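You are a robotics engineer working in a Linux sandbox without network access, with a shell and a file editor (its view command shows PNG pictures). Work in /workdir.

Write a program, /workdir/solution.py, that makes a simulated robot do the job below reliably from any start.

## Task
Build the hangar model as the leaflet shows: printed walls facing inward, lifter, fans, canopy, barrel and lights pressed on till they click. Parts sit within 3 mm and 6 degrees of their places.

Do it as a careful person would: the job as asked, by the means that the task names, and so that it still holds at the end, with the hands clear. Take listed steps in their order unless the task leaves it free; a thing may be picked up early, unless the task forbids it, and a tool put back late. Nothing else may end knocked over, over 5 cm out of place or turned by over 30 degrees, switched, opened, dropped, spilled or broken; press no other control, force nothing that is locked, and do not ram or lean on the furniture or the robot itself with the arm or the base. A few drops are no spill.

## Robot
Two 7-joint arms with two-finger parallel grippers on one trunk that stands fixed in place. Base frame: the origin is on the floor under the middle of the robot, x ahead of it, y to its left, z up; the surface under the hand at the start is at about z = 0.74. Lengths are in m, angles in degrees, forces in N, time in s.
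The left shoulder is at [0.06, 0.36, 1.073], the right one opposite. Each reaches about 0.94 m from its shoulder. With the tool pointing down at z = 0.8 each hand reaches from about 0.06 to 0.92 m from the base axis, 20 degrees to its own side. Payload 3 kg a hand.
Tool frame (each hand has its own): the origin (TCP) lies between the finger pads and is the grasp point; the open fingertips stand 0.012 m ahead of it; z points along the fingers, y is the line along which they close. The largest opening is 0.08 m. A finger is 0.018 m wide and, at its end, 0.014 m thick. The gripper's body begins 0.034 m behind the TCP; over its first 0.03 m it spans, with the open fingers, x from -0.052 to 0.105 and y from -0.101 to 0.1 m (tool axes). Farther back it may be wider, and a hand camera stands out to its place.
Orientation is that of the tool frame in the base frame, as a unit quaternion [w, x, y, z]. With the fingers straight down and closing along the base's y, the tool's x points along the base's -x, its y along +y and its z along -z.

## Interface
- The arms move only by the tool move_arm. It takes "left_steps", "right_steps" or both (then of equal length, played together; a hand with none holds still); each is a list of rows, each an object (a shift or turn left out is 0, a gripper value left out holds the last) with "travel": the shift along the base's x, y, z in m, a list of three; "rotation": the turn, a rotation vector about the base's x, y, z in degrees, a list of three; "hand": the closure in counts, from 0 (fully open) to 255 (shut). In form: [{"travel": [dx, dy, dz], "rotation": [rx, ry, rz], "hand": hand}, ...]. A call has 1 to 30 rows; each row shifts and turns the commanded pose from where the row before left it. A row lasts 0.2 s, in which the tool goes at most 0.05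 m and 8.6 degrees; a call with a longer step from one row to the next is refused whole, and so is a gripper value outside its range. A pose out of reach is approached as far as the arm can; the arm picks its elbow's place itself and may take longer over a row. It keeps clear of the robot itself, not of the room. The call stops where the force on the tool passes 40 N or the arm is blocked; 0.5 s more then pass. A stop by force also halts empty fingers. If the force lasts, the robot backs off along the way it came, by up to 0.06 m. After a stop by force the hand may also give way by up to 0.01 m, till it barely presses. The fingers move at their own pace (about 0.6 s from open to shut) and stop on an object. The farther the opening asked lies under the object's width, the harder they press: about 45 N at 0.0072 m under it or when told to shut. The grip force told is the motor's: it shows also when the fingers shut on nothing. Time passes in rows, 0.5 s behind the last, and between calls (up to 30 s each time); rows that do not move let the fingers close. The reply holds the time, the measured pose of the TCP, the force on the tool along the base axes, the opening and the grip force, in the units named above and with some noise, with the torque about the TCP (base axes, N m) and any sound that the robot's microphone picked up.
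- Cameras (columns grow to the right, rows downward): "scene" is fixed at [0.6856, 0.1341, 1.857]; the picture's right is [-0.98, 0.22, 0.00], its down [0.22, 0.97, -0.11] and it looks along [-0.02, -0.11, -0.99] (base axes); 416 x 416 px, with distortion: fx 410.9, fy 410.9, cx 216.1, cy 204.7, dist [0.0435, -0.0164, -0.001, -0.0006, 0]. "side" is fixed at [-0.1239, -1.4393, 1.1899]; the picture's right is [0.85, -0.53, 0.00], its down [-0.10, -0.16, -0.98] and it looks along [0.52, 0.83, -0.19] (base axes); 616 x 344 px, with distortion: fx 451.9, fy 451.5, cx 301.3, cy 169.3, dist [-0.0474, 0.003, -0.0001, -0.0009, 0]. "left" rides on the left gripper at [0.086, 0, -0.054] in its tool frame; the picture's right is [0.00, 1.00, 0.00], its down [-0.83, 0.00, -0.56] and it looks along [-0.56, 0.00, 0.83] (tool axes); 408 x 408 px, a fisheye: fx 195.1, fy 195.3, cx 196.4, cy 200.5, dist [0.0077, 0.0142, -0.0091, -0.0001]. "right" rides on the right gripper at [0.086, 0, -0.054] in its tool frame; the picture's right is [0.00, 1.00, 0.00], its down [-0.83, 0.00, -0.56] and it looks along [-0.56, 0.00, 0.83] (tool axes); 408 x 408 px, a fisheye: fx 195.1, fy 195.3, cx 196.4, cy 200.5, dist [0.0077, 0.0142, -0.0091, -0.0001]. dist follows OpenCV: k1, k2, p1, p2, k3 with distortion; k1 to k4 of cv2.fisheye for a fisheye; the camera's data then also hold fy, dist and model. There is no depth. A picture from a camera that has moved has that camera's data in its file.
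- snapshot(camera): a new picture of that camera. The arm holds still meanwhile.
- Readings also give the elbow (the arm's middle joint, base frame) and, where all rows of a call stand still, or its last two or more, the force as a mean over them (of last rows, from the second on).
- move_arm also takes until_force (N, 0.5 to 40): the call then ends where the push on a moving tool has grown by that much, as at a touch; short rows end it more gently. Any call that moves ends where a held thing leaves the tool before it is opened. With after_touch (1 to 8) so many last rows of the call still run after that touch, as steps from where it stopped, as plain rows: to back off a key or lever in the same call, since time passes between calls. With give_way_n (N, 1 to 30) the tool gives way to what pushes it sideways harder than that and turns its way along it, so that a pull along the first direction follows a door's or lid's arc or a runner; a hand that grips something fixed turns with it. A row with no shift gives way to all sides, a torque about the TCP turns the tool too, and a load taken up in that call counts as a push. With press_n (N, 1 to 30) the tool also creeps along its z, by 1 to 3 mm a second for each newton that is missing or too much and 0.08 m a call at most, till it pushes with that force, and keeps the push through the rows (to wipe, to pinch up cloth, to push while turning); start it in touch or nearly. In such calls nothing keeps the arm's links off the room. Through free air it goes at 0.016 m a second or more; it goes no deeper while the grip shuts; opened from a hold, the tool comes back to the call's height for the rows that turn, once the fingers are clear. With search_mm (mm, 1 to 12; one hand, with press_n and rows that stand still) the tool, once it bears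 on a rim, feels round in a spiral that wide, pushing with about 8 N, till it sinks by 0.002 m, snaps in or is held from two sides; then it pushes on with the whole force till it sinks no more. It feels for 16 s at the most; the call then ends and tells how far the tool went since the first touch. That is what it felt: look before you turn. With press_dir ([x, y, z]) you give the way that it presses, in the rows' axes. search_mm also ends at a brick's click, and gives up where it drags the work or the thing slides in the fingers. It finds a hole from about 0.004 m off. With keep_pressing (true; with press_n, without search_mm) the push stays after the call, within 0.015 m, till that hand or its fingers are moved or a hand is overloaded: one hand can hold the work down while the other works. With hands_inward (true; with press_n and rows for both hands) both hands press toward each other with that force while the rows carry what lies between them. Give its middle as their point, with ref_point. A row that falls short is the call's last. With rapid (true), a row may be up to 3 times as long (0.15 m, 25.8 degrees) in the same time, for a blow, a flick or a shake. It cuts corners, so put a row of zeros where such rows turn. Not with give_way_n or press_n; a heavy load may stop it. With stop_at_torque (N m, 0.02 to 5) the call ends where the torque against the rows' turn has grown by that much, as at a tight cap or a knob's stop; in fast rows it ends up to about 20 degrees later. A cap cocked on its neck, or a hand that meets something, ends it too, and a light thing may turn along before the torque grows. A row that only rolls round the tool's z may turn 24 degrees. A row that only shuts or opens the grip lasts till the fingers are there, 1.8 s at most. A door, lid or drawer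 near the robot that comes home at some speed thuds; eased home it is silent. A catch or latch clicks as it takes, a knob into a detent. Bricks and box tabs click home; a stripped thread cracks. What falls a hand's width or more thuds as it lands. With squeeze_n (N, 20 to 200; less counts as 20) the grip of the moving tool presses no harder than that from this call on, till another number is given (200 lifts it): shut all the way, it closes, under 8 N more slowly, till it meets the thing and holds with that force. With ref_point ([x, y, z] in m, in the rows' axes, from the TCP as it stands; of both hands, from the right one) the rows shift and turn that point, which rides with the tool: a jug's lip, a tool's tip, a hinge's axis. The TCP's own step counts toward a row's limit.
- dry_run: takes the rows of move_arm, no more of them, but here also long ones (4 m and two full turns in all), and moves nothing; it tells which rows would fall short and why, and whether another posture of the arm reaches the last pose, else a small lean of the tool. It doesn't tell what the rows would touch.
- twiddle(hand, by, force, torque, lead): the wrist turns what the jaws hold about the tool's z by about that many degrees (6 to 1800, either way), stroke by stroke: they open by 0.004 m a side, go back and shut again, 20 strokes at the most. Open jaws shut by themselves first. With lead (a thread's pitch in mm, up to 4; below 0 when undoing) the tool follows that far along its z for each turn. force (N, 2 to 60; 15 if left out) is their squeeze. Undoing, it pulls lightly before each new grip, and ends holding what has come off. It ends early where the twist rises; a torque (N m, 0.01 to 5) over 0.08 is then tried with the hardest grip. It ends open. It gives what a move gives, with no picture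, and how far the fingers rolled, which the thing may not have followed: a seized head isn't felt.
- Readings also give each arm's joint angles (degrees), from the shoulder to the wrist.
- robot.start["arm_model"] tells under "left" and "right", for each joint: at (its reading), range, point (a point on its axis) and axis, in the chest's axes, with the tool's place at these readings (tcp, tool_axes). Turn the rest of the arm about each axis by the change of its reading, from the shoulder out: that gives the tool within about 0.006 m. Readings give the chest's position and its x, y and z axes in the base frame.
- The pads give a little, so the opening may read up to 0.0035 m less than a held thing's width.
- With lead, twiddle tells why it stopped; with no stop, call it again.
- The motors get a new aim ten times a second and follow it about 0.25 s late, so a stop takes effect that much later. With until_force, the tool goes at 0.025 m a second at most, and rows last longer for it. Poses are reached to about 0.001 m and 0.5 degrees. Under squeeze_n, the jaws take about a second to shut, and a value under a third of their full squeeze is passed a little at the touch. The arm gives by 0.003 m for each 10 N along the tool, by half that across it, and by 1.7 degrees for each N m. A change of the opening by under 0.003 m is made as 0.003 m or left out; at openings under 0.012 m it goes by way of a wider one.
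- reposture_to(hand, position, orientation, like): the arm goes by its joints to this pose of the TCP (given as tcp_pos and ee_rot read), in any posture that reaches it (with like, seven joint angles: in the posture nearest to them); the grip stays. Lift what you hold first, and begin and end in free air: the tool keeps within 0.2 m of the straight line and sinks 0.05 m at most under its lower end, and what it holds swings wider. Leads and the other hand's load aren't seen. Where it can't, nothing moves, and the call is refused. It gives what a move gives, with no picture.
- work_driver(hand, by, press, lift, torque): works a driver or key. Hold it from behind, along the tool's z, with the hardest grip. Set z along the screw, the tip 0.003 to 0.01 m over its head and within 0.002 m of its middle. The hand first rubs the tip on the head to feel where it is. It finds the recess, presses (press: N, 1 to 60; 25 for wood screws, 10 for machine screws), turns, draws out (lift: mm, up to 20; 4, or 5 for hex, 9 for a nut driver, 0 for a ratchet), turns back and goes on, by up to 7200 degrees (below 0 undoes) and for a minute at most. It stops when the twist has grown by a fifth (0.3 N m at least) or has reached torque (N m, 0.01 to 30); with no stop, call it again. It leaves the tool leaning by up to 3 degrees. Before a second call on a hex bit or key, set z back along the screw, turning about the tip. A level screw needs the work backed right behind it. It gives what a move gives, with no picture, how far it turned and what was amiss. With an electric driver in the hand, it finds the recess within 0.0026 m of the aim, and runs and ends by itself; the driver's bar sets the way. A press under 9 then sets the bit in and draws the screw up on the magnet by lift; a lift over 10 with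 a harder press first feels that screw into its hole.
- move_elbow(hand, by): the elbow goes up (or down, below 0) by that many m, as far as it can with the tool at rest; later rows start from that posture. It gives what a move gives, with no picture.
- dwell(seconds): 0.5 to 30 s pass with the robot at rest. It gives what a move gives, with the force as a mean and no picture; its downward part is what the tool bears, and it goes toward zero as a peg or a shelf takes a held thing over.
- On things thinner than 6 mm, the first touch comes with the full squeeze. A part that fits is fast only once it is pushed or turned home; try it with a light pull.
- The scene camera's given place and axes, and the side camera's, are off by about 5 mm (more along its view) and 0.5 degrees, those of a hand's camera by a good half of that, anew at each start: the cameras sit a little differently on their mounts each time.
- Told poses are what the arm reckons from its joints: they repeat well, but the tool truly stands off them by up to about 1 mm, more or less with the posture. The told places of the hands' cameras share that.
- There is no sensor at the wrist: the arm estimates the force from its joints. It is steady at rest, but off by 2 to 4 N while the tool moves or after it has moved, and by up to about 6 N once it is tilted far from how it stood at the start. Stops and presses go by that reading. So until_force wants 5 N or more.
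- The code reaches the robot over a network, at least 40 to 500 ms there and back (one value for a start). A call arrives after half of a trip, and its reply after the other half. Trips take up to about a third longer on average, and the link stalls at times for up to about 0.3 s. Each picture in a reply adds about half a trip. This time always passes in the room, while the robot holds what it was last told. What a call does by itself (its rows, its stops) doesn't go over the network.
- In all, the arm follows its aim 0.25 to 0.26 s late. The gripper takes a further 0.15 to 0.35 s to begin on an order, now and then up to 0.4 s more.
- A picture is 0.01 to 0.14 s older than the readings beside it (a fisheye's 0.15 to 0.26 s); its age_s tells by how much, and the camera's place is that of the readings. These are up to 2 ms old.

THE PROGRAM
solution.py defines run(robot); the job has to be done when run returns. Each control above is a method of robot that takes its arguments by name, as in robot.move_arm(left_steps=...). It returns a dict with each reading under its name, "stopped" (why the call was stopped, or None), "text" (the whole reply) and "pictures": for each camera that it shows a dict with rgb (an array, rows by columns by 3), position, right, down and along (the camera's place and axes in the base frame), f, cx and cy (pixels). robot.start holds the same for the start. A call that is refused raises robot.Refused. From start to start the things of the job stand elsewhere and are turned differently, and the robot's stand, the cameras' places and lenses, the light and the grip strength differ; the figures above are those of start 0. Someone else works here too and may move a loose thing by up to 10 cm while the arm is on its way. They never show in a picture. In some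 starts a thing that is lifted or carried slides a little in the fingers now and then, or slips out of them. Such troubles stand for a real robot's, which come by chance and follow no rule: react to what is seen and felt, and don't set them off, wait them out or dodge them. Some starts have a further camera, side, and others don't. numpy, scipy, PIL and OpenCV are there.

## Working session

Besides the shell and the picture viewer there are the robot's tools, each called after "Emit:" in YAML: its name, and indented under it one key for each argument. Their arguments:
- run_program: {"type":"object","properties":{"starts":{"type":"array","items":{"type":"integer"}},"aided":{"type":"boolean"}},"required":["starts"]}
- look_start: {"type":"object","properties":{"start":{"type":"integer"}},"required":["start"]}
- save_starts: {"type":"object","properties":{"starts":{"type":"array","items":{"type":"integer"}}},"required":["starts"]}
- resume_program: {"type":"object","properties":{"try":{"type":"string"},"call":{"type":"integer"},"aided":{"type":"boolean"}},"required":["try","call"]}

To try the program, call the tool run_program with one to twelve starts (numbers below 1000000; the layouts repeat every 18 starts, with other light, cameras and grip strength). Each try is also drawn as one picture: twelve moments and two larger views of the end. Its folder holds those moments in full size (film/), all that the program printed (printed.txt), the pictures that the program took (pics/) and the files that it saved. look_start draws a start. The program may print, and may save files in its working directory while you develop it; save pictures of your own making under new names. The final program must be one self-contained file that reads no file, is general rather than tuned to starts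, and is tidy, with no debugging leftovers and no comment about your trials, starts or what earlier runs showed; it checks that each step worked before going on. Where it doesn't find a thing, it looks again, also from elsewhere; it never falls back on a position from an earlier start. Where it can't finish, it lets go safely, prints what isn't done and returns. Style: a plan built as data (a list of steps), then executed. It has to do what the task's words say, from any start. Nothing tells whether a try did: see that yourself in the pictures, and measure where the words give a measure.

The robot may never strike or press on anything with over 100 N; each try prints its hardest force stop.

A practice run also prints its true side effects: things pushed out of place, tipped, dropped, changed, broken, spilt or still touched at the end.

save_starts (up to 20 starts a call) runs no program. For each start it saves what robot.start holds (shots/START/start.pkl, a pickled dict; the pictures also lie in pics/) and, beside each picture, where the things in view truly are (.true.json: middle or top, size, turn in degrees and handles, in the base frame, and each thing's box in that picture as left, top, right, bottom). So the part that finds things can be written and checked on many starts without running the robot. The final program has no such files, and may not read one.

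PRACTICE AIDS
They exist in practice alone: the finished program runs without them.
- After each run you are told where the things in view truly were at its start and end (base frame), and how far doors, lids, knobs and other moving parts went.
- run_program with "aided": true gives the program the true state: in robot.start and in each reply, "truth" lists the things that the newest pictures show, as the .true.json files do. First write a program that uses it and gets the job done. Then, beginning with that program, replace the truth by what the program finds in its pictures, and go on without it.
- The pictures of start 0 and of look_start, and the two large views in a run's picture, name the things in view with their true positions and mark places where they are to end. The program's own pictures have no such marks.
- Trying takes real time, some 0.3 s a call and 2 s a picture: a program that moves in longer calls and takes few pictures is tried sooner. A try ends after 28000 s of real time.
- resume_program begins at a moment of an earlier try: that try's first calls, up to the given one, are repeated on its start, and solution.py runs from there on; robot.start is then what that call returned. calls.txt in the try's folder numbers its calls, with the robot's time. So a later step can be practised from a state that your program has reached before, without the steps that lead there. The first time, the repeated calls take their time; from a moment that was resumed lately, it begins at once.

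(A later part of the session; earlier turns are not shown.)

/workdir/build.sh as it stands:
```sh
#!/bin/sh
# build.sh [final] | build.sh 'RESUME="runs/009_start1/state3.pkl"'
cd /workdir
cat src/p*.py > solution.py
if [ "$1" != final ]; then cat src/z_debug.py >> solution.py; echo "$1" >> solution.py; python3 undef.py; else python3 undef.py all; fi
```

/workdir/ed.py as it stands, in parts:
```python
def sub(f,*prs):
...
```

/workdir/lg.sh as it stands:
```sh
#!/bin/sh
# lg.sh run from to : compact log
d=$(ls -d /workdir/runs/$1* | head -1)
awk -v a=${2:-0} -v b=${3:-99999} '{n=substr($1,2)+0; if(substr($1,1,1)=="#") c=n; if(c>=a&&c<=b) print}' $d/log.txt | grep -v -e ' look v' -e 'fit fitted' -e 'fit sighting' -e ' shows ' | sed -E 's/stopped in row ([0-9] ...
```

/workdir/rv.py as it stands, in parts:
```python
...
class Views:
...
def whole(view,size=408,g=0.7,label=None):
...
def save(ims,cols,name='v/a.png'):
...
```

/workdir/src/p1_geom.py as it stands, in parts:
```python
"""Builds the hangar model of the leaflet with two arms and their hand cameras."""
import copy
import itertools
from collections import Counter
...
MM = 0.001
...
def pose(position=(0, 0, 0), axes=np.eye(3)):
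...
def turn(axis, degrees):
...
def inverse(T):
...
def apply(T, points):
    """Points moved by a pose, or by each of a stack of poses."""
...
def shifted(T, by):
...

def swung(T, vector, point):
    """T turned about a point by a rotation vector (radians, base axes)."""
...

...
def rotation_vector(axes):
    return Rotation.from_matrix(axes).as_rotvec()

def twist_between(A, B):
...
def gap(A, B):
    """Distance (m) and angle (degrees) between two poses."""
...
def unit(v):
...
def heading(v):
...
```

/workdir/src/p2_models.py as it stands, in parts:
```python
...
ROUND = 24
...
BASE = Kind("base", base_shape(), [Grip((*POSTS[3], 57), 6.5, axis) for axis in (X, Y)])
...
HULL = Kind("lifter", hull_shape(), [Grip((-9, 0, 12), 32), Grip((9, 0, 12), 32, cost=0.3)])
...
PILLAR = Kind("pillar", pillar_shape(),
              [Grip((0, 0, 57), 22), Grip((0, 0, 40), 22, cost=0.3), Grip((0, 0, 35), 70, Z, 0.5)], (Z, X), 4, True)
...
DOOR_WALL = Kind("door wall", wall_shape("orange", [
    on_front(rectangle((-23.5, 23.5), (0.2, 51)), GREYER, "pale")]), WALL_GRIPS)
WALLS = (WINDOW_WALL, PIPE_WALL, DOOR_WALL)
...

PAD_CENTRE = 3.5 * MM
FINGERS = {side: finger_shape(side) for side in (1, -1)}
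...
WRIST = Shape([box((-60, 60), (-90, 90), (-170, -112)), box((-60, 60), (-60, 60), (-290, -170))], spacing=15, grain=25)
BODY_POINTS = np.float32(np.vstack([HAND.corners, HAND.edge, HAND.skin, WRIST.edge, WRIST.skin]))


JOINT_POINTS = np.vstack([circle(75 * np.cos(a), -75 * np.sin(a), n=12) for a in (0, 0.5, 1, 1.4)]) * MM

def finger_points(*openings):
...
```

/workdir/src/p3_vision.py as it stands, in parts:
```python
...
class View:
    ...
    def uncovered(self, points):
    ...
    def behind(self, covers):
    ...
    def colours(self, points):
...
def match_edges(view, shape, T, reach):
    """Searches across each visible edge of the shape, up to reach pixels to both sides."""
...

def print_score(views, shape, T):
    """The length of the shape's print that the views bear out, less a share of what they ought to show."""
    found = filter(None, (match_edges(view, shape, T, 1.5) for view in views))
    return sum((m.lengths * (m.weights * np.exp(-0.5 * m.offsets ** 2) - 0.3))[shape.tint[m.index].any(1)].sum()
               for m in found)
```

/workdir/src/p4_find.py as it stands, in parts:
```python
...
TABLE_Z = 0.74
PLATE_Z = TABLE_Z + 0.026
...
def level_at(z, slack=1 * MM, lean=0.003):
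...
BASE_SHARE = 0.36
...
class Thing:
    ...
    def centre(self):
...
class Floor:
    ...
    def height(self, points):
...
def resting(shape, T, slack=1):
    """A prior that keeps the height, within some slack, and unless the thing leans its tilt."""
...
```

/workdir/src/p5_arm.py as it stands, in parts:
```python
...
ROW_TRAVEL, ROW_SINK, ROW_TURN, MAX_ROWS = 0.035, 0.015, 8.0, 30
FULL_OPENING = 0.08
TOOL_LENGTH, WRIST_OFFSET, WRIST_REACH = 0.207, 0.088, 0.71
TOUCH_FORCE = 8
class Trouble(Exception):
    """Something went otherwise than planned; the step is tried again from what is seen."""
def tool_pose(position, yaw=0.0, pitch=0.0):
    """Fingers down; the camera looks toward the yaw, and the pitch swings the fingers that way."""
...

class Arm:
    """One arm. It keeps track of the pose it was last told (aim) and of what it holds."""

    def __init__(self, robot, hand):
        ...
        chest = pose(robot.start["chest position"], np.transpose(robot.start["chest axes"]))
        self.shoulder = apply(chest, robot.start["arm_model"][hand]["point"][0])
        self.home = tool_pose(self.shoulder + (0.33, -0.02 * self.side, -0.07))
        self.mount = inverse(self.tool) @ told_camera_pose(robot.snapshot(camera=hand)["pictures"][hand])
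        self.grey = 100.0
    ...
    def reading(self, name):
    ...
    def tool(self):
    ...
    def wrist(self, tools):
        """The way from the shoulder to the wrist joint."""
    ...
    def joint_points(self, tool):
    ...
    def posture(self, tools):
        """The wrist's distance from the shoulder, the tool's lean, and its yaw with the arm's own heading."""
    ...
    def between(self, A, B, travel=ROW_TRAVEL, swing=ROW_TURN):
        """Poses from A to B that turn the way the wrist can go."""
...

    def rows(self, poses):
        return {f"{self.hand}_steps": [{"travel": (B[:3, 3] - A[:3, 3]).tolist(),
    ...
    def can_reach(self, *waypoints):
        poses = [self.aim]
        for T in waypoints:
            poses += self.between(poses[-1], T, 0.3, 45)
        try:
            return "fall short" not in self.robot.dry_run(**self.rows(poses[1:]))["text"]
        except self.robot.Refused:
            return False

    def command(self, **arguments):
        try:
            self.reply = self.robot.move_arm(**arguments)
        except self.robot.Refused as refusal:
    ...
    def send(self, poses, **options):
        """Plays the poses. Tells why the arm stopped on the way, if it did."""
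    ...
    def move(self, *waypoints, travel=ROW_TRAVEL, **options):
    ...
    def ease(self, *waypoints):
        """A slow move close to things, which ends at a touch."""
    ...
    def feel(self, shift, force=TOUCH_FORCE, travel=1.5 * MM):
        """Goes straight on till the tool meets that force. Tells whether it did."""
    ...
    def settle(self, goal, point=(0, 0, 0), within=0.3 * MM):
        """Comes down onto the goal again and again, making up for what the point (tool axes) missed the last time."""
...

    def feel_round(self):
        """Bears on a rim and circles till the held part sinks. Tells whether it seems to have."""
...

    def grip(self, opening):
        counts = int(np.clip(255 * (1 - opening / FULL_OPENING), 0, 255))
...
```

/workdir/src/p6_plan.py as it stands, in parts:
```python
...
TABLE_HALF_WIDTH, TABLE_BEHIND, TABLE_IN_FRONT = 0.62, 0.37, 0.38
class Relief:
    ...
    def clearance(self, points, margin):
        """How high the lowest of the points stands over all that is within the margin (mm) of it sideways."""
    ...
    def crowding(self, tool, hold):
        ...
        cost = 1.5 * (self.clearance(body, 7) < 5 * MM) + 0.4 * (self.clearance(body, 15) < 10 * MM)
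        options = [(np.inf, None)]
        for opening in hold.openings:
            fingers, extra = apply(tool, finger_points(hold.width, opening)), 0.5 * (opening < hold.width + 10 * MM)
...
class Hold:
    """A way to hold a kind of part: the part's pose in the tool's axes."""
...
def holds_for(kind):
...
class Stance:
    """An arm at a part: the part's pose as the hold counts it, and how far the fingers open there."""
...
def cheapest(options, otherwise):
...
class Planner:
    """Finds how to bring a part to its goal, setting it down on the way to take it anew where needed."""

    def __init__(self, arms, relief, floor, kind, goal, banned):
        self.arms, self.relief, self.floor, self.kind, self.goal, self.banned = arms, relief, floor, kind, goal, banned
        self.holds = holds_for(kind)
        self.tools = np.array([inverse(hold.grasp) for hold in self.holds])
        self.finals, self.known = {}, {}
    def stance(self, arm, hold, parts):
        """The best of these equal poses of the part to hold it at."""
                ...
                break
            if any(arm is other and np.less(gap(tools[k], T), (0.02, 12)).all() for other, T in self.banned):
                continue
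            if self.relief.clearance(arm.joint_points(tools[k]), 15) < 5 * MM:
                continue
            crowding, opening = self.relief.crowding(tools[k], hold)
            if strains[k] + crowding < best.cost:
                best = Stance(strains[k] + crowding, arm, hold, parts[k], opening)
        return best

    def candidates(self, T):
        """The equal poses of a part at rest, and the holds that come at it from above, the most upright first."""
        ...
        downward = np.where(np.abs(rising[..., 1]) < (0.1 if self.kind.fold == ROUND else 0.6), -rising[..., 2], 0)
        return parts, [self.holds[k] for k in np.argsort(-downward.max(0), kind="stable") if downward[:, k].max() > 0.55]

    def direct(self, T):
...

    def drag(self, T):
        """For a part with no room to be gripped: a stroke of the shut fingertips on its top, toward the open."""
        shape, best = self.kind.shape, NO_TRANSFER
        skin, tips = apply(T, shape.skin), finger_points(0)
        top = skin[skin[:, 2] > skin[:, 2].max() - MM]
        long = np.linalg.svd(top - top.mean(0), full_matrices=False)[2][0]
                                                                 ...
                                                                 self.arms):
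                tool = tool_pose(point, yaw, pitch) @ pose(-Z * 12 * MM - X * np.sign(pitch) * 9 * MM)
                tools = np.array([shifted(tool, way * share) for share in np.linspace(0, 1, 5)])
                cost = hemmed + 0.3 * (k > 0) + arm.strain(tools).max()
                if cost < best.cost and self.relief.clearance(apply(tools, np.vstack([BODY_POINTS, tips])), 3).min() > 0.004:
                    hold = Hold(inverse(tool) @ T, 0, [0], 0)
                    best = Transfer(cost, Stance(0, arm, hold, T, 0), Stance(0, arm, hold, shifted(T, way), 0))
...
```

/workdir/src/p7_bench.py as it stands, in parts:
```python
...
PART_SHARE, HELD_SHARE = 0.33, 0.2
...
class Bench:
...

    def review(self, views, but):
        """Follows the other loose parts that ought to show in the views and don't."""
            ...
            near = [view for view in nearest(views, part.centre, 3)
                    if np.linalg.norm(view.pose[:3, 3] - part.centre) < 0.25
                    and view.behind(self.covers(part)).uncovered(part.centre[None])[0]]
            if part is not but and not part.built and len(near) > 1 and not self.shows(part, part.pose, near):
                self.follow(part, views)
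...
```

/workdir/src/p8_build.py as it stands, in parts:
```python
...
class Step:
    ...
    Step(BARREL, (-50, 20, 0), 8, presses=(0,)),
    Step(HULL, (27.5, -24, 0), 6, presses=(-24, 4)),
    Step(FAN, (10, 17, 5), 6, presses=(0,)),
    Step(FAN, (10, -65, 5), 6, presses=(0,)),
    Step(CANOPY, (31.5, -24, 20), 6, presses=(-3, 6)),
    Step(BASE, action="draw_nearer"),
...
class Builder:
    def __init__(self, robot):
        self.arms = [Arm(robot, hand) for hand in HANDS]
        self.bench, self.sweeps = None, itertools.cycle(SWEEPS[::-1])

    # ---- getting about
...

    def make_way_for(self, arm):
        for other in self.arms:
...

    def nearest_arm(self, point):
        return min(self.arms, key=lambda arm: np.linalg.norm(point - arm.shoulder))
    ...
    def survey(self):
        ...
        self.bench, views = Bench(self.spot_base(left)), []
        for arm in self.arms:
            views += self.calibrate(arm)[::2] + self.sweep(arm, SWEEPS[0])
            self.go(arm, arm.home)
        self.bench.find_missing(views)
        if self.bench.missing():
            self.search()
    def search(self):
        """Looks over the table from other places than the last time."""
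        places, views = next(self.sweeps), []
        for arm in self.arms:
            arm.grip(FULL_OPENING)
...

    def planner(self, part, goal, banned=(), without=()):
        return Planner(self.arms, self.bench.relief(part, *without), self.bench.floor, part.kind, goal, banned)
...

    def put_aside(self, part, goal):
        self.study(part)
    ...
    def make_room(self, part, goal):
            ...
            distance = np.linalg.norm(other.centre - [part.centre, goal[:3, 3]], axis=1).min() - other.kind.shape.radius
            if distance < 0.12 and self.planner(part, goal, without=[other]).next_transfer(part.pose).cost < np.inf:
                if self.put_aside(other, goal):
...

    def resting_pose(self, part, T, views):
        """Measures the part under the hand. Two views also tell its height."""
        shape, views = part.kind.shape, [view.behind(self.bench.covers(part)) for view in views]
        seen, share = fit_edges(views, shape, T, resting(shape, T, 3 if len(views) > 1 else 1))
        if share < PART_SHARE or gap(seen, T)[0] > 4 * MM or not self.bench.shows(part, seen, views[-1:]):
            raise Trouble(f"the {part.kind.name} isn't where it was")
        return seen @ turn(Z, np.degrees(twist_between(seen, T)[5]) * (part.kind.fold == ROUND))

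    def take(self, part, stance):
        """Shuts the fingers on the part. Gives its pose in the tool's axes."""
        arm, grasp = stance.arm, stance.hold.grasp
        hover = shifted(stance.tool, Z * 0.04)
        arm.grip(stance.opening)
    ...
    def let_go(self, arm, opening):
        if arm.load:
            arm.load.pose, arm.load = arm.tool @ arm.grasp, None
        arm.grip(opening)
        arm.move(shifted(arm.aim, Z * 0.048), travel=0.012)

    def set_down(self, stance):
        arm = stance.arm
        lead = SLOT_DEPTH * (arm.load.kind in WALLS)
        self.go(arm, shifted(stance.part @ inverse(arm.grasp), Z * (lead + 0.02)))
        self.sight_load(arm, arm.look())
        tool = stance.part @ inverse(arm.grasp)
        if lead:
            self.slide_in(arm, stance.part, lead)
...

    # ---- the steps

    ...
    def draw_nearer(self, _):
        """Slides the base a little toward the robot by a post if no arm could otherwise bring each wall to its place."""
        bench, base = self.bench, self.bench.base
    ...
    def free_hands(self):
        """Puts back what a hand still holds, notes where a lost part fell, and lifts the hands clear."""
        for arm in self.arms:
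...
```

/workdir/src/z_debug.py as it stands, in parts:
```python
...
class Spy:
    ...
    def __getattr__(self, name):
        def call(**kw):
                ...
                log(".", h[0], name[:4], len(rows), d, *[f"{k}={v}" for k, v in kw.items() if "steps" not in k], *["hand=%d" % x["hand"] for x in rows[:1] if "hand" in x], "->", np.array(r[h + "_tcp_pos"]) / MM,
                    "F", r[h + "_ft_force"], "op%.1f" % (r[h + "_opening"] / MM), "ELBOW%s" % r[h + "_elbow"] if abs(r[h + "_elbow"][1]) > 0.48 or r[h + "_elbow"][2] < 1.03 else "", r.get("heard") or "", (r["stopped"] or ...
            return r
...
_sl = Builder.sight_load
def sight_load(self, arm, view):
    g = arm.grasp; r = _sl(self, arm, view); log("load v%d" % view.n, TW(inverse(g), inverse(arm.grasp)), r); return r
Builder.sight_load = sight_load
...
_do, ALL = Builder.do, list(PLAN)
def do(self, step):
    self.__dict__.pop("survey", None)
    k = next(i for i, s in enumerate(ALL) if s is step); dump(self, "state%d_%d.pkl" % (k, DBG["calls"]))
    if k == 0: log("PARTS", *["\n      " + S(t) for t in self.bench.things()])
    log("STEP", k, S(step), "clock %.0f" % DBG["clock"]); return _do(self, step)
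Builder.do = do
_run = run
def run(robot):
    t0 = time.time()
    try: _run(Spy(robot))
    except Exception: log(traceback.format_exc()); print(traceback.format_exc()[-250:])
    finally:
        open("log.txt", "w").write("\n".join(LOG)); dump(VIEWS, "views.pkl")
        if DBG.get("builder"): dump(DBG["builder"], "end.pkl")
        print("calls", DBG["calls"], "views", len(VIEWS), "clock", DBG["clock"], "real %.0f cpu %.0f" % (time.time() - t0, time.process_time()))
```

```bash
cd /workdir && python3 - <<'E' 2>&1 | grep -v Deprec
exec(open('t28.py').read().split("if __name__=='__main__':\n for")[0])
ims=[]
V=Views('015_start31')
for k in range(len(V)):
  if V.raw[k]['call'] in (239,242):
    v=V[k]; b=bench_of(v); p=min(b.parts,key=lambda p:np.linalg.norm(p.centre-(.739,.171,.785))); s=b.sighting(p,p.pose,[v]); print(s.paint,s.edges,v.grey,np.median(v.colours(apply(p.pose,PILLAR.shape.skin)),0))
    ims.append(whole(v,330))
V=Views('015_start28')
for k in range(len(V)):
  if 570<V.raw[k]['call']<597 and V.raw[k]['held']:
    v=V[k]; t=true_of(v,DOOR_WALL,v.tool[:3,3]); print(v.call,v.tag,P(v.tool@v.held[1]),t['centre'],t['yaw'],t['tilt'],[(t['centre'],t['yaw'],t['tilt']) for t in v.truth if 'pillar' in t['name'] and t['centre'][1]<-.05])
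    if len(ims)<4 and v.tag=='slide_in': ims.append(whole(v,330))
save(ims,4)
E
./lg.sh 015_start28 560 597 150 | grep -v -e '= True' -e resting_pose
```

```text
0.9094145649169679 0.7722054316604277 [116.1004 115.4791 107.9123] [39.1947 50.4224 53.8498]
0.13347985233307338 0.0 [116.1004 115.4791 107.9123] [56.559  57.7745 47.8   ]
573 slide_in (721.9 -133.1 771.9 y-90.0 t8.3) [0.722, -0.142, 0.8] -90.0 0 [([0.723, -0.093, 0.801], -97.0, 0), ([0.722, -0.188, 0.801], -91.0, 0)]
576 slide_in (723.4 -130.9 772.0 y-90.2 t8.3) [0.723, -0.139, 0.8] -90.0 0 [([0.723, -0.092, 0.801], -90.0, 0), ([0.722, -0.188, 0.801], -98.0, 0)]
578 sight (723.1 -122.8 852.6 y-90.1 t16.3) [0.723, -0.139, 0.873] -90.0 0 [([0.723, -0.092, 0.801], -90.0, 0), ([0.722, -0.188, 0.801], -98.0, 0)]
580 sight (722.2 -141.2 842.4 y-91.0 t0.2) [0.722, -0.144, 0.878] -91.0 1 [([0.723, -0.092, 0.801], -90.0, 0), ([0.722, -0.188, 0.801], -98.0, 0)]
585 slide_in (722.8 -141.8 834.4 y-91.1 t0.1) [0.722, -0.145, 0.87] -91.0 1 [([0.723, -0.093, 0.801], -90.0, 0), ([0.722, -0.188, 0.801], -98.0, 0)]
588 slide_in (722.7 -137.9 824.5 y-86.5 t0.5) [0.723, -0.147, 0.863] -87.0 16 [([0.723, -0.093, 0.801], -91.0, 0), ([0.722, -0.188, 0.801], -98.0, 0)]
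591 slide_in (725.2 -151.6 818.1 y-89.0 t16.9) [0.724, -0.147, 0.859] -89.0 24 [([0.723, -0.093, 0.801], -91.0, 0), ([0.721, -0.189, 0.801], -97.0, 0)]
594 slide_in (724.5 -147.1 809.5 y-88.8 t21.4) [0.724, -0.141, 0.852] -89.0 33 [([0.722, -0.094, 0.801], -86.0, 0), ([0.721, -0.189, 0.801], -98.0, 0)]
596 sight (724.6 -147.0 853.6 y-88.7 t21.2) [0.724, -0.141, 0.896] -89.0 33 [([0.722, -0.094, 0.801], -86.0, 0), ([0.721, -0.189, 0.801], -98.0, 0)]
#560 . r 9 [ 0.63 -0.47 -4.17] uf=11 -> [ 721.6 -141.4 901.8] F [0.1, 0.9, 3.7] op3.3 
#561 fit sight base (663.0 -93.3 766.0 y-90.9 t0.0) [0.42 -0.13 0.36 | 0.01 0.00 0.04] 0.67
#561 slide_in right (722.2 -141.7 765.9 y-90.9 t0.0) 0.07 False
#562 . r 7 [ 0.77 0.21 -4.86] uf=11 -> [ 722.7 -140.5 896.9] F [-0.5, 1.7, 2.3] op3.3 
#563 . r 9 [-0.41 -0.68 0.03] uf=11 -> [ 722.7 -141.5 897.3] F [1.4, 1.4, 2.8] op3.3 
#564 . r 9 [-0.28 0.14 -0.22] uf=11 -> [ 722.7 -141.4 896.9] F [1.5, 0.9, 2.3] op3.3 
#565 . r 9 [-0.28 0.08 0.02] uf=11 -> [ 722. -141.4 897. ] F [0.4, 1.9, 3.3] op3.3 
#566 . r 27 [ 0. 0. -80.06] uf=8 -> [ 722.2 -140.6 824.6] F [-1.1, 2.9, 2.9] op3.3 STOP27 force
#568 . r 10 [0. 0. 0.] press_n=10 search_mm=2.5  -> [ 723.5 -140.2 824.7] F [-1.5, 1.1, 1.0] op3.3 STOP10 sank
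#569 . r 15 [ 0. 0. -14.28] uf=8 -> [ 723.6 -140.1 824.7] F [0.2, 1.4, 2.3] op3.3 STOP5 force
#571 . r 10 [0. 0. 0.] press_n=10 search_mm=2.5  -> [ 721.5 -141. 824.4] F [0.1, 1.3, 3.3] op3.3 STOP10 sank
#572 . r 14 [ 0. 0. -13.98] uf=8 -> [ 722. -141. 824.4] F [-1.1, 1.2, 2.1] op3.3 STOP6 force
#574 . r 10 [0. 0. 0.] press_n=10 search_mm=2.5  -> [ 723.4 -138.6 824.5] F [-2.2, 0.1, 0.9] op3.3 STOP10 sank
#575 . r 15 [ 0. 0. -14.1] uf=8 -> [ 723.7 -138.8 824.5] F [-2.0, 0.5, 2.6] op3.3 STOP5 force
#576 = False 1.3s
#577 . r 17 [ 0. 0. 73.74] -> [ 723.2 -138. 897.5] F [0.0, 2.4, 1.1] op3.3 
#578 fit sight base (663.1 -93.4 765.5 y-91.0 t0.0) [0.11 0.09 -0.45 | 0.01 -0.01 -0.01] 0.67
#579 . r 13 [-0.99 -5.05 4.69] uf=11 -> [ 722.3 -143.1 901.8] F [1.1, 0.2, 3.3] op3.3 
#580 fit sight base (663.0 -93.7 765.8 y-90.9 t0.0) [0.29 -0.07 0.30 | -0.02 -0.02 0.03] 0.67
#580 slide_in right (722.2 -142.1 765.8 y-90.9 t0.0) 0.07 False
#581 . r 7 [ 0.1 -0.95 -4.56] uf=11 -> [ 722.5 -143.5 897.4] F [2.2, 2.7, 3.1] op3.3 
#582 . r 9 [-0.09 -0.49 -0.15] uf=11 -> [ 722.7 -144.1 897.3] F [0.5, 5.3, 3.2] op3.3 
#583 . r 9 [-0.29 0.13 -0.04] uf=11 -> [ 722.4 -144. 897.7] F [-0.7, 1.3, 3.2] op3.3 
#584 . r 27 [ 0. 0. -80.45] uf=8 -> [ 722.8 -143.6 893.9] F [0.7, 2.9, 3.0] op3.3 STOP5 force
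#586 . r 10 [0. 0. 0.] press_n=10 search_mm=2.5  -> [ 723.5 -140.9 887.4] F [4.3, 0.5, 10.3] op3.3 
#587 . r 28 [ 0. 0. -70.16] uf=8 -> [ 722.7 -139.2 884. ] F [2.5, 1.8, 2.7] op3.3 STOP5 force
#589 . r 10 [0. 0. 0.] press_n=10 search_mm=2.5  -> [ 725.3 -137.3 880.1] F [1.6, 3.3, 9.7] op3.3 
#590 . r 28 [ 0. 0. -62.03] uf=8 -> [ 724.6 -136. 878.4] F [0.3, 4.9, 4.8] op3.3 STOP4 force
#592 . r 10 [0. 0. 0.] press_n=10 search_mm=2.5  -> [ 724. -126.8 868.6] F [0.3, 0.9, 4.8] op3.3 STOP10 sank
#593 . r 29 [ 0. 0. -51.91] uf=8 -> [ 724.2 -126.8 868.4] F [0.1, 1.3, 3.4] op3.3 STOP4 force
#594 = False 3.3s
#595 . r 11 [ 0. 0. 44.62] -> [ 724.2 -126.9 912.6] F [0.3, 2.3, 0.8] op3.3 
#596 fit sight base (662.3 -93.9 765.1 y-91.4 t0.2) [0.25 -0.72 -0.72 | -0.05 0.11 -0.51] 0.69
#596 TROUBLE the door wall doesn't go home
#596 free_hands
#597 . r 4 [ 0. 0. 14.98] -> [ 724.3 -126.9 928. ] F [1.1, 0.7, 1.1] op3.3 
#597 set_down right(644.9 183.7 815.2 y-90.0 t10.0) c1.8 op19
```

View /workdir/v/a.png

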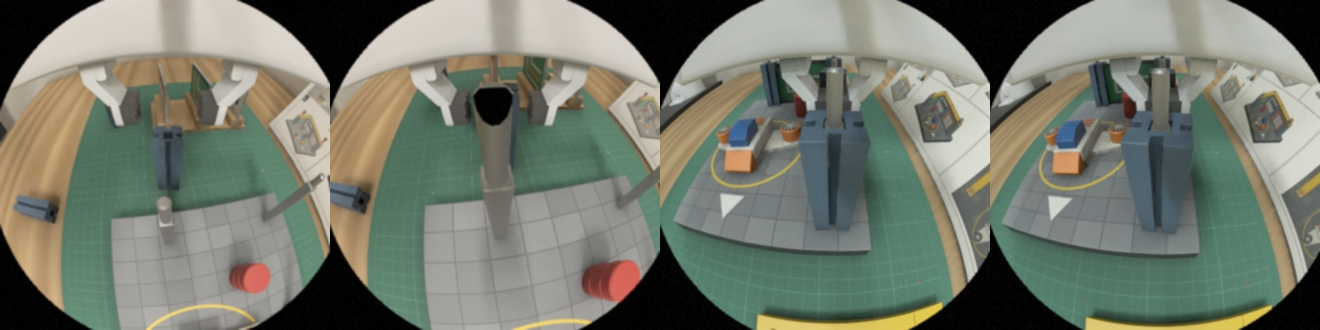

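```bash
cd /workdir
cat > t32.py <<'E'
# first-touch heights of tight insertions
import re,glob,sys
res={}
for pat in sys.argv[1:]:
  for d in sorted(glob.glob('runs/'+pat)):
    L=open(d+'/log.txt').read().split('\n'); kind=None
    for i,l in enumerate(L):
        m=re.search(r'STEP \d+ (\w+)',l)
        if m: kind=m[1]
        if 'slide_in' in l and l.endswith('True'):
            mv=[]
            for x in L[i+1:]:
                if 'let_go' in x or 'slide_in' in x: break
                m=re.search(r'-> \[\s*(\S+)\s+(\S+)\s+(\S+?)\s*\]',x)
                if m: mv.append((*map(float,m.groups()),x))
            j=next(k for k,x in enumerate(mv) if 'until_force=8 ' in x[3])
            res.setdefault(kind,[]).append('%.1f/%.1f%s%s'%(mv[j-1][2]-mv[j][2],mv[j-1][2]-mv[-1][2],'S' if any('search' in x[3] for x in mv) else '','*' if any('snap' in x[3] for x in mv) else ''))
for k,v in res.items(): print(k,*v)
E
python3 t32.py '015*'
```

```text
barrel 4.0/10.3* 4.8/10.5* 4.9/10.6* 5.3/10.8* 4.5/10.4* 3.8/9.9*
lifter 2.7/7.9S 2.6/6.9S 3.0/7.8S 2.8/8.2S* 3.5/8.6S 2.7/7.9S* 3.1/7.8* 3.3/8.8* 4.1/9.5*
fan 3.0/8.7S* 3.7/10.6* 6.3/6.9* 7.5/8.5* 8.2/8.6* 3.9/9.0* 8.3/8.4* 4.2/10.3* 4.7/8.7* 0.2/10.0S* 3.1/7.9* 3.0/8.1S*
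canopy 1.7/7.6S* 1.5/7.1S* 1.9/7.2S* 2.6/7.7S* 1.8/7.0S*
light 4.5/11.4* 4.2/10.6 5.7/11.7*
```

```bash
cd /workdir && python3 - <<'E'
from ed import *
sub('p1_geom.py','''    return Rotation.from_matrix(axes).as_rotvec()''','''    return cv2.Rodrigues(axes)[0][:, 0] if np.trace(axes) < 3 - 1e-8 else (axes - axes.T)[[2, 0, 1], [1, 2, 0]] / 2''')
sub('p5_arm.py',
'''class Arm:
    """One arm. It keeps track of the pose it was last told (aim) and of what it holds."""
''','''class Chain:
    """An arm's joints, to foresee the postures that a path leads through. No joint may go left of the fence."""

    def __init__(self, model, chest):
        self.first, self.limits, self.fence = np.array(model["at"]), np.transpose(model["range"]), np.inf
        self.axes, self.points = model["axis"] @ chest[:3, :3].T, apply(chest, model["point"])
        self.tool = chest @ pose(model["tcp"], np.transpose(model["tool_axes"]))

    def placed(self, angles):
        """The tool's pose, and each joint's axis and place."""
        T, axes, points = np.eye(4), [], []
        for axis, point, angle in zip(self.axes, self.points, np.radians(angles - self.first)):
            axes.append(T[:3, :3] @ axis)
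            points.append(T[:3, :3] @ point + T[:3, 3])
            T = swung(T, axes[-1] * angle, points[-1])
        return T @ self.tool, np.array(axes), np.array(points)

    def follow(self, angles, poses, margin=1):
        """The angles after a path on which the joints move least. None if one nears a limit or the elbow swings out."""
        for goal in poses + 3 * poses[-1:]:
            tool, axes, points = self.placed(angles)
            slack = np.minimum(angles - self.limits[0], self.limits[1] - angles).min()
            if slack < 3 * margin or points[:, 1].max() > self.fence - 0.005 * margin or abs(axes[3, 2]) > 0.65:
                return None
            rates = np.hstack([np.cross(axes, tool[:3, 3] - points), axes])
            miss = np.r_[(goal - tool)[:3, 3], rotation_vector(goal[:3, :3] @ tool[:3, :3].T)]
            angles = angles + np.degrees(rates @ np.linalg.solve(rates.T @ rates + 1e-6 * np.eye(6), miss))
        return angles if np.abs(miss).max() < MM else None


class Arm:
    """One arm. It keeps track of the pose it was last told (aim) and of what it holds."""
''',
'''        self.shoulder = apply(chest, robot.start["arm_model"][hand]["point"][0])
        self.home = tool_pose(self.shoulder + (0.33, -0.02 * self.side, -0.07))
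''','''        self.chain = Chain(robot.start["arm_model"][hand], chest)
        self.shoulder = self.chain.points[0]
        self.home = tool_pose(self.shoulder + (0.33, -0.02 * self.side, -0.07))
        self.home_angles = self.chain.follow(self.chain.first, self.between(self.aim, self.home))
''',
'''    def rows(self, poses):''','''    def at_ease(self, tool):
        """Whether the arm gets from its home to this pose with room to spare."""
        if tool[2, 2] < -0.99:
            return (self.shoulder + self.wrist(tool))[1] < self.chain.fence - 0.015
        return self.chain.follow(self.home_angles, self.between(self.home, tool, 0.08, 20), 3) is not None

    def path(self, waypoints, travel=ROW_TRAVEL):
        poses = [self.aim]
        for T in waypoints:
            sinking = T[2, 3] < poses[-1][2, 3] - MM
            poses += self.between(poses[-1], T, min(travel, ROW_SINK) if sinking else travel) + [T]
        return poses[1:] + poses[-1:]

    def can_follow(self, waypoints):
        return self.chain.follow(self.reading("joint angles"), self.path(waypoints)) is not None

    def rows(self, poses):''',
'''    def command(self, **arguments):
        try:
            self.reply = self.robot.move_arm(**arguments)''','''    def command(self, control="move_arm", **arguments):
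        try:
            self.reply = getattr(self.robot, control)(**arguments)''',
'''        poses = [self.aim]
        for T in waypoints:
            sinking = T[2, 3] < poses[-1][2, 3] - MM
            poses += self.between(poses[-1], T, min(travel, ROW_SINK) if sinking else travel) + [T]
        stopped = self.send(poses[1:] + poses[-1:], **options)
        if stopped:
            raise Trouble(f"the {self.hand} arm: {stopped}")
''','''        stopped = self.send(self.path(waypoints, travel), **options)
        if stopped:
            raise Trouble(f"the {self.hand} arm: {stopped}")

    def straighten(self):
        """At home, undoes the drift that the posture and the aim have gathered."""
        stopped = self.command("reposture_to", hand=self.hand, position=self.home[:3, 3].tolist(),
                               orientation=[0, 0, 1, 0], like=self.home_angles.tolist())
        self.aim = self.tool if stopped else self.home
''')
between('p5_arm.py','    def feel_round','    def grip','''    def press(self, force):
        """Pushes down, giving way sideways, and eases off again."""
        for push in (force, 3):
            self.send([self.aim] * 6, press_n=push, press_dir=[0, 0, -1], give_way_n=2)
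        self.aim = self.tool

''')
sub('p6_plan.py',
'''        options = [(np.inf, None)]
''','''        cost += 0.6 * (self.clearance(apply(tool, SIGHT_LINE), 1.5) < 0)
        options = [(np.inf, None)]
''',
'''    def __init__(self, arms, relief, floor, kind, goal, banned):
        self.arms, self.relief, self.floor, self.kind, self.goal, self.banned = arms, relief, floor, kind, goal, banned
        self.holds = holds_for(kind)
''','''    def __init__(self, arms, relief, floor, kind, goal, doubts):
        self.arms, self.relief, self.floor, self.kind, self.goal, self.doubts = arms, relief, floor, kind, goal, doubts
        self.holds = holds_for(kind)
''',
'''setting it down on the way to take it anew where needed."""''','''setting it down on the way to take it anew where needed.

    Doubts are extra costs for stances that have failed, each as (arm, tool pose, cost)."""''')
between('p6_plan.py','            if any(arm is other and','        return best\n\n    def candidates','''            if self.relief.clearance(arm.joint_points(tools[k]), 15) < 5 * MM:
                continue
            crowding, opening = self.relief.crowding(tools[k], hold)
            cost = strains[k] + crowding + sum(extra for other, T, extra in self.doubts
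                                               if arm is other and np.less(gap(tools[k], T), (0.02, 15)).all())
            if cost < best.cost and arm.at_ease(tools[k]):
                best = Stance(cost, arm, hold, parts[k], opening)
''')
sub('p6_plan.py','''        return parts, [self.holds[k] for k in np.argsort(-downward.max(0), kind="stable") if downward[:, k].max() > 0.55]
''','''        downward = downward.max(0)
        return parts, [self.holds[k] for k in np.argsort(-downward, kind="stable") if downward[k] > 0.55]
''',
'''        skin, tips = apply(T, shape.skin), finger_points(0)
''','''        skin, hand = apply(T, shape.skin), np.vstack([BODY_POINTS, finger_points(0)])
''',
'''                if cost < best.cost and self.relief.clearance(apply(tools, np.vstack([BODY_POINTS, tips])), 3).min() > 0.004:
''','''                if cost < best.cost and self.relief.clearance(apply(tools, hand), 3).min() > 4 * MM:
''',
'''    def drag(self, T):''','''    def push(self, point):
        """A stance with the shut fingertips on the point."""
        hold = Hold(inverse(tool_pose(Z * FINGERTIP)), 0, [0], 0)
        turns = np.array([pose(point) @ turn(Z, yaw) for yaw in range(0, 360, 10)])
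        return cheapest([self.stance(arm, hold, turns) for arm in self.arms], None)

    def drag(self, T):''',
'pose(-Z * 12 * MM - X','pose(-Z * FINGERTIP - X')
sub('p2_models.py','PAD_CENTRE = 3.5 * MM','PAD_CENTRE, FINGERTIP = 3.5 * MM, 12 * MM',
'''WRIST.skin]))


JOINT''','''WRIST.skin]))
SIGHT_LINE = np.outer(np.linspace(0.2, 1, 30), (0.086, 0, -0.054))
JOINT''')
between('p3_vision.py','def print_score',None,'''def print_score(views, shape, T):
    """The length of the shape's print that the views bear out, less a share of what they ought to show."""
    found = filter(None, (match_edges(view, shape, T, 1.5) for view in views))
    return sum((m.lengths * (m.weights * np.exp(-0.5 * m.offsets ** 2) - 0.3))[shape.tint[m.index].any(1)].sum()
               for m in found)


def crosswise_share(view, shape, T):
    """The share of the edges across the picture that agree, which are those that a slide in the fingers moves."""
    m = match_edges(view, shape, T, 1.5)
    if not m:
        return 0.0
    lengths = m.lengths * (0.1 + m.normals[:, 1] ** 2)
    return (lengths * m.weights * np.exp(-m.offsets ** 2)).sum() / (lengths.sum() + 10)
''')
sub('p7_bench.py','''                    if np.linalg.norm(view.pose[:3, 3] - part.centre) < 0.25
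                    and view.behind(self.covers(part)).uncovered(part.centre[None])[0]]
''','''                    if np.linalg.norm(view.pose[:3, 3] - part.centre) < 0.25 and self.in_sight(part, view)]
''',
'''    def review(self''','''    def in_sight(self, part, view):
        return view.behind(self.covers(part)).uncovered(apply(part.pose, part.kind.shape.skin)).mean() > 0.4

    def review(self''')
E
cat t25.py t22.py
```

```text
# real slides: truth vs believed grasp at first in-hand view after each pick
exec(open('t23.py').read().split("if __name__=='__main__':\n")[0])
for r in sys.argv[1:]:
  for d in sorted(glob.glob('runs/'+r)):
    if not os.path.exists(d+'/views.pkl'): continue
    V=Views(os.path.basename(d)); out=[]
    for k in range(1,len(V)):
        if not V.raw[k]['held'] or V.raw[k-1]['held']: continue
        v=V[k]; kd=v.held[0]; T=v.tool@v.held[1]
        c=apply(T,kd.shape.centre); t=true_of(v,kd,c)
        if not t: continue
        e=(t['centre']-c)/MM; dt=t['tilt']-np.degrees(np.arccos(np.clip(T[2,2],-1,1)))
        out.append('%s#%d %s %.0f'%(kd.name[:3],v.call,e.round(1),dt) if np.abs(e).max()>1.8 or 3<abs(dt)<177 else '.')
    print(d[5:],' '.join(out))
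exec(open('rv.py').read())
import sys
def inhand(v):
    kd,g=v.held
    cov=[(k.shape,T) for k,T,b in v.things if k not in (BASE,MAT,LEAFLET)]
    spread=np.array([0.3 * MM, 0.2 * MM, 0.5 * MM, 0.002, 0.02, 0.002])
    T,s=fit_edges([v.behind(cov)],kd.shape,v.tool@g,lambda T: twist_between(v.tool, T @ inverse(g)) / spread)
    B=[T for k,T,b in v.things if k is BASE][0]
    vb=v.behind(cov+[(kd.shape,T)])
    B,sb=fit_edges([vb],BASE.shape,B,level_at(PLATE_Z,1*MM,.002))
    return T,s,B,sb,v.behind(cov),vb
if __name__=='__main__':
    ims=[]
    for a in sys.argv[1:]:
        r,c=a.split(':'); V=Views(r); k=[i for i in range(len(V)) if V.raw[i]['call']==int(c)][0]; v=V[k]
        T,s,B,sb,vp,vb=inhand(v)
        print(a,P(inverse(B)@T),s,sb,P(v.tool))
        ims+=[crop(v,apply(T,v.held[0].shape.centre),v.held[0].shape.radius*1.1,480),overlay(vp,v.held[0].shape,T,480,label=a),overlay(vb,BASE.shape,B,480)]
    save(ims,3)
```

```bash
cd /workdir && python3 - <<'E'
from ed import *
f='p8_build.py'
sub(f,'(27.5, -24, 0), 6,','(27.5, -24, 0), 8,','(10, 17, 5), 6,','(10, 17, 5), 8,','(10, -65, 5), 6,','(10, -65, 5), 8,','(31.5, -24, 20), 6,','(31.5, -24, 20), 8,',
'''        self.bench, self.sweeps = None, itertools.cycle(SWEEPS[::-1])
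''','''        self.bench, self.searches, self.doubts, self.flaws = None, 0, [], []
''',
'''        places, views = next(self.sweeps), []
''','''        self.searches += 1
        places, views = SWEEPS[self.searches % len(SWEEPS)], []
''',
'''        for arm in self.arms:
            views += self.calibrate(arm)[::2] + self.sweep(arm, SWEEPS[0])
            self.go(arm, arm.home)
''','''        for arm in self.arms:
            arm.chain.fence = self.bench.middle[1] + TABLE_HALF_WIDTH - LINK_RADIUS
            views += self.calibrate(arm)[::2] + self.sweep(arm, SWEEPS[0])
            self.rest()
''')
between(f,'    def make_way_for','    def nearest_arm','''    def rest(self, but=None):
        for arm in self.arms:
            if arm is not but and gap(arm.aim, arm.home)[0] > 0.02:
                self.go(arm, arm.home)
                arm.straighten()

    def routes(self, arm, goal):
        """Ways that rise, cross at a clear height and sink toward the goal: straight, or nearer the arm's home."""
        inward = [shifted(T, (arm.home - T)[:3, 3] * (0.6, 0.6, 0)) for T in (arm.aim, goal)]
        upright = [tool_pose(T[:3, 3], arm.posture(T)[2]) for T in inward]
        for route in ([arm.aim, *middle, goal] for middle in ([], upright, inward)):
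            path = [arm.aim] + [T for A, B in zip(route, route[1:]) for T in arm.between(A, B, 0.012, 5)]
            heights = np.array(path)[:, 2, 3] + self.lifts(arm, path)
            if heights.max() < 1.1:
                yield [raised(T, heights.max()) for T in route] + [raised(goal, heights[-1])]

    def go(self, arm, goal):
        """Goes clear of everything to the goal; the last stretch down it feels its way."""
        if goal is not arm.home:
            self.rest(but=arm)
        route = next(filter(arm.can_follow, self.routes(arm, goal)), None)
        if not route and goal is arm.home:
            route = next(self.routes(arm, goal), None)
        if not route:
            raise Trouble(f"the {arm.hand} arm has no clear way")
        arm.move(*route)
        drop = (route[-1] - goal)[2, 3]
        if drop > MM and arm.feel(-Z * drop, 12, 5 * MM):
            raise Trouble("something is in the way")

    def look_from(self, arm, eye):
        """Takes a picture from as near that place as reach and room allow."""
        eye = np.minimum(eye, (np.inf, arm.chain.fence - 0.025, np.inf))
        back = unit((arm.shoulder - eye) * (1, 1, 0))
        poses = [tool_pose(eye + back * retreat, heading(-back), pitch)
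                 for retreat in np.arange(0, 0.4, 0.02) for pitch in (0, 15)]
        poses = [T for T in (T @ pose(-arm.mount[:3, 3]) for T in poses) if arm.posture(T)[0] < WRIST_REACH - 0.01]
        lift, T = min(zip(self.lifts(arm, poses), poses), key=lambda option: option[0] > 0.12)
        self.go(arm, shifted(T, Z * lift))
        return arm.look()

''')
between(f,'    def planner(','    def put_aside','''    def planner(self, part, goal, *without):
        relief = self.bench.relief(part, *without)
        return Planner(self.arms, relief, self.bench.floor, part.kind, goal, self.doubts)

    def plan(self, part, goal, method):
        """What that method of the planner proposes, checked for reach; None if there is nothing."""
        for _ in range(8):
            transfer = method(self.planner(part, goal), part.pose)
            if transfer.cost == np.inf:
                break
            arm, tools = transfer.pick.arm, [transfer.pick.tool, transfer.place.tool]
            self.rest(but=arm)
            failed = [T for T in tools if not arm.can_reach(arm.home, T)]
            self.doubts += [(arm, T, np.inf if failed else RETRY_COST) for T in failed or tools]
            if not failed:
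                return transfer
        return None

''')
sub(f,'self.planner(part, goal, without=[other])','self.planner(part, goal, other)')
between(f,'    def resting_pose','    def take(','''    def resting_pose(self, part, T, views):
        """Measures the part under the hand, unless something hides it. Two views also tell its height."""
        shape, bench = part.kind.shape, self.bench
        views = [view.behind(bench.covers(part)) for view in views if bench.in_sight(part, view)]
        if not views:
            return T
        seen, share = fit_edges(views, shape, T, resting(shape, T, 3 if len(views) > 1 else 1))
        if share < PART_SHARE or gap(seen, T)[0] > 4 * MM or not bench.shows(part, seen, views[-1:]):
            raise Trouble(f"the {part.kind.name} isn't where it was")
        return seen @ turn(Z, np.degrees(twist_between(seen, T)[5]) * (part.kind.fold == ROUND))

''')
between(f,'    def sight_load','    # ---- the steps','''    def sight_load(self, arm, view, doubtful=True):
        """Measures how the part sits in the fingers, where it may have slid or swung. Tells whether it shows.

        A wall shows only its edge, so it is taken to have stayed put unless that is in doubt."""
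        shape, view = arm.load.kind.shape, view.behind(self.bench.covers(arm.load))

        def fitted(slide, swing, slack):
            tool = shifted(view.tool, -Z * slide * MM) @ turn(Y, swing)
            spread = np.array([0.3 * MM * slack, 0.2 * MM, 0.5 * MM * slack, 0.002, 0.02 * slack, 0.002])
            T, share = fit_edges([view], shape, tool @ arm.grasp,
                                 lambda S: twist_between(tool, S @ inverse(arm.grasp)) / spread)
            return T, (share + crosswise_share(view, shape, T)) / 2

        T, share = fitted(0, 0, 0.3)
        if doubtful or arm.load.kind not in WALLS:
            moved = max((fitted(slide, swing, 0.8) for slide in range(-6, 13, 3) for swing in (-16, -8, 0, 8, 16)),
                        key=lambda fit: fit[1])
            if moved[1] > share + 0.12:
                T, share = moved
        if share > HELD_SHARE:
            arm.grasp = inverse(view.tool) @ T
        return share > HELD_SHARE

    def sight_base(self, view, *but):
        bench = self.bench
        views = [view.behind([part.cover for part in bench.parts if part not in but])]
        base, share = fit_edges(views, BASE.shape, bench.base.pose, level_at(PLATE_Z, 1 * MM, 0.002), (6, 4, 3, 2, 1.5))
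        if share > BASE_SHARE:
            bench.move_base(base)
        return share > BASE_SHARE

    def sight(self, arm, doubtful):
        """Measures the base and the part in the hand in one picture."""
        view = arm.look()
        if not self.sight_load(arm, view, doubtful):
            raise Trouble(f"the {arm.load.kind.name} has shifted in the fingers")
        if not self.sight_base(view.behind([(arm.load.kind.shape, view.tool @ arm.grasp)]), arm.load):
            raise Trouble("the base isn't where it was")

    def slide_in(self, arm, seat, lead, tight=False):
        """Lowers the part onto its pin or into its groove, pressing it if it is tight. Tells whether it is in."""
        def short():
            return (arm.tool @ arm.grasp - seat)[2, 3]

        arm.clicks = 0
        arm.settle(shifted(seat @ inverse(arm.grasp), Z * (lead + 2 * MM)), arm.grasp[:3, 3])
        arm.feel(-Z * (short() + 8 * MM), travel=max(1 * MM, short() / 24))
        if not tight:
            if 2.5 * MM < short() < lead - 8 * MM:
                arm.press(8)
            return short() < min(0.4 * lead, 8 * MM)
        for force in PRESS_FORCES:
            if not arm.clicks and 0 < short() < lead - 0.5 * MM:
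                arm.press(force)
        if not arm.clicks:
            self.sight_load(arm, arm.look())
        return bool(arm.clicks) or short() < lead - 1.5 * MM

    def fit(self, step, stance):
        arm, part, lead, base = stance.arm, stance.arm.load, step.lead * MM, self.bench.base
        place = inverse(base.pose) @ stance.part

        def over(height):
            return shifted(base.pose @ place @ inverse(arm.grasp), Z * (lead + height))

        self.go(arm, over(0.022))
        for k, (x, y, yaw) in enumerate(POKES):
            self.sight(arm, k > 0)
            arm.ease(over(0.018), over(8 * MM))
            self.sight(arm, k > 0)
            seat = base.pose @ place @ pose((x * MM, y * MM, 0)) @ turn(Z, yaw)
            if self.slide_in(arm, seat, lead, bool(step.presses)):
                break
            arm.move(raised(arm.aim, over(0.018)[2, 3]), travel=5 * MM)
        else:
            raise Trouble(f"the {part.kind.name} doesn't go home")
        self.let_go(arm, stance.opening)
        part.pose, part.built = base.pose @ place, True
        view = arm.look()
        self.sight_base(view)
        if arm.clicks or any(self.press_home(part, x) for x in 2 * step.presses):
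            return
        part.built = False
        if not (self.bench.shows(part, part.pose, [view]) or self.bench.shows(part, part.pose, self.views_of(part))):
            raise Trouble(f"the {part.kind.name} doesn't sit in its place")
        part.built = True
        if step.presses:
            self.flaws.append(f"the {part.kind.name} hasn't clicked")

    def press_home(self, part, x):
        """Presses with shut fingertips on the part's top, so far (mm) from its middle. Tells whether it clicked."""
        top = part.kind.shape.solids[0 if part.kind is HULL else -1].corners[:, 2].max()
        stance = self.planner(part, part.pose).push(apply(part.pose, (x * MM, 0, top)))
        arm = stance.arm
        if not arm:
            return False
        arm.clicks = 0
        arm.grip(0)
        self.go(arm, shifted(stance.tool, Z * 0.025))
        arm.ease(shifted(arm.aim, (stance.tool - arm.tool)[:3, 3] + Z * 0.018))
        if arm.feel(-Z * 0.027):
            arm.press(FINGERTIP_FORCE)
        arm.move(shifted(arm.aim, Z * 0.04), travel=0.01)
        self.sight_base(arm.look())
        return bool(arm.clicks)

''')
between(f,'    def do(self',None,'''    def do(self, step):
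        """Tells whether the step got done. After trouble it starts again from what is then to be seen."""
        self.doubts, trouble = [], None
        for _ in range(CARRIES):
            try:
                self.free_hands()
                if trouble:
                    self.look_at_base()
                    trouble = None
                if getattr(self, step.action)(step):
                    return True
            except Trouble as caught:
                trouble = caught
        self.flaws.append(str(trouble or f"the {step.kind.name} didn't get to its place"))
        return False


# Offsets (mm, mm, degrees) from the measured place at which a part is tried in turn.
POKES = [(0, 0, 0), (0, 0, 0), (1.3, 0, 0), (-1.3, 0, 0), (0, 1.1, 0), (0, -1.1, 0), (0, 0, 0.6), (0, 0, -0.6)]
BETWEEN_PADS = np.array([1, 0, 1, 0, 1, 0])
PRESS_FORCES, FINGERTIP_FORCE = (14, 21, 28), 30
SLOT_DEPTH = 14 * MM
BASE_SHIFT = 0.04
CARRIES, RETRY_COST = 10, 0.5


def run(robot):
    builder, left = Builder(robot), PLAN
    try:
        builder.survey()
        left = list(itertools.dropwhile(builder.do, PLAN))
        builder.free_hands()
    except Trouble as trouble:
        builder.flaws.append(str(trouble))
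        builder.give_up()
    undone = [f"the {step.kind.name} isn't fitted" for step in left if step.kind is not BASE] + builder.flaws
    print("Not done: " + "; ".join(undone) if undone else "The hangar is built.")
''')
sub(f,'''            if arm.load:
                self.set_down(arm.source)
''','''            if arm.load:
                self.set_down(arm.source)
        self.rest()

    def give_up(self):
        """Lowers what a hand still holds onto whatever is under it and lets go."""
        for arm in self.arms:
            with contextlib.suppress(Trouble):
                if arm.load:
                    arm.feel(Z * (TABLE_Z - arm.aim[2, 3]), 6, 4 * MM)
                    self.let_go(arm, arm.source.opening)
''','notes where a lost part fell, and lifts the hands clear.','notes where a lost part fell, and takes the hands home.',
'"""Slides the base a little toward the robot by a post if no arm could otherwise bring each wall to its place."""','"""Slides the base a little toward the robot by a post if a wall\'s place is out of reach otherwise."""')
sub('p1_geom.py','import copy\n','import contextlib\nimport copy\n','def swung(','''def raised(T, height):
    return shifted(T, Z * (height - T[2, 3]))


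def swung(''')
sub('p5_arm.py','TOOL_LENGTH, WRIST_OFFSET, WRIST_REACH = 0.207, 0.088, 0.71','TOOL_LENGTH, WRIST_OFFSET, WRIST_REACH, LINK_RADIUS = 0.207, 0.088, 0.71, 0.11')
sub('z_debug.py','def sight_load(self, arm, view):\n    g = arm.grasp; r = _sl(self, arm, view);','def sight_load(self, arm, view, *a):\n    g = arm.grasp; r = _sl(self, arm, view, *a);',
'"ELBOW%s" % r[h + "_elbow"] if abs(r[h + "_elbow"][1]) > 0.48','"ELBOW%s" % r[h + "_elbow"] if abs(r[h + "_elbow"][1]) > 0.42')
E
./build.sh; cat t19.py
```

```text
from t17 import *
KINDS={k.name:k for k in [MAT,BASE,LEAFLET,HOLDER,*WALLS,*KIT]}
def bench(s):
    L=[Thing(KINDS[n],T) for n,T in pickle.load(open(f'v/bench{s}.pkl','rb'))]
    b=Bench(L[1].pose); b.mat,b.leaflet,b.holder=L[0],L[2],L[3]; b.parts=L[4:]; return b
if __name__=='__main__':
 arms=[Arm(FakeRobot(),h) for h in HANDS]
 for s in map(int,sys.argv[1:]):
    b=bench(s); out=[str(s)]; t0=time.time()
    for step in PLAN:
        if step.kind is BASE and s in (3,13): b.move_base(shifted(b.base.pose,.04*unit((arms[0].shoulder-b.middle)*(1,1,0))))
        goal=b.base.pose@step.place; line=step.kind.name[:4]+':'
        for _ in range(4):
            ps=[p for p in b.parts if p.kind is step.kind and not p.built]
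            if not ps: break
            t,p=min([(Planner(arms,b.relief(p),b.floor,p.kind,goal,[]).next_transfer(p.pose),p) for p in ps],key=lambda o:o[0].cost)
            line+=show(t)+' '
            if t.cost==np.inf and "DRAG" not in line:
                t=Planner(arms,b.relief(p),b.floor,p.kind,goal,[]).drag(p.pose); line+="DRAG "+show(t)+" "
            if t.cost==np.inf or t.final: p.pose=goal; p.built=True; break
            T=t.place.part; up=max((Z,X,-X,Y,-Y,-Z),key=lambda u:T[2,:3]@u)
            p.pose=b.floor.lowered(p.kind.shape.corners,swung(T,swing_onto(T[:3,:3]@up,Z),apply(T,p.kind.shape.centre)))
        out+=[line] if s in (3,13) or len(line)>30 or "NONE" in line else []
    print('%.0fs'%(time.time()-t0),*out,flush=True)
```

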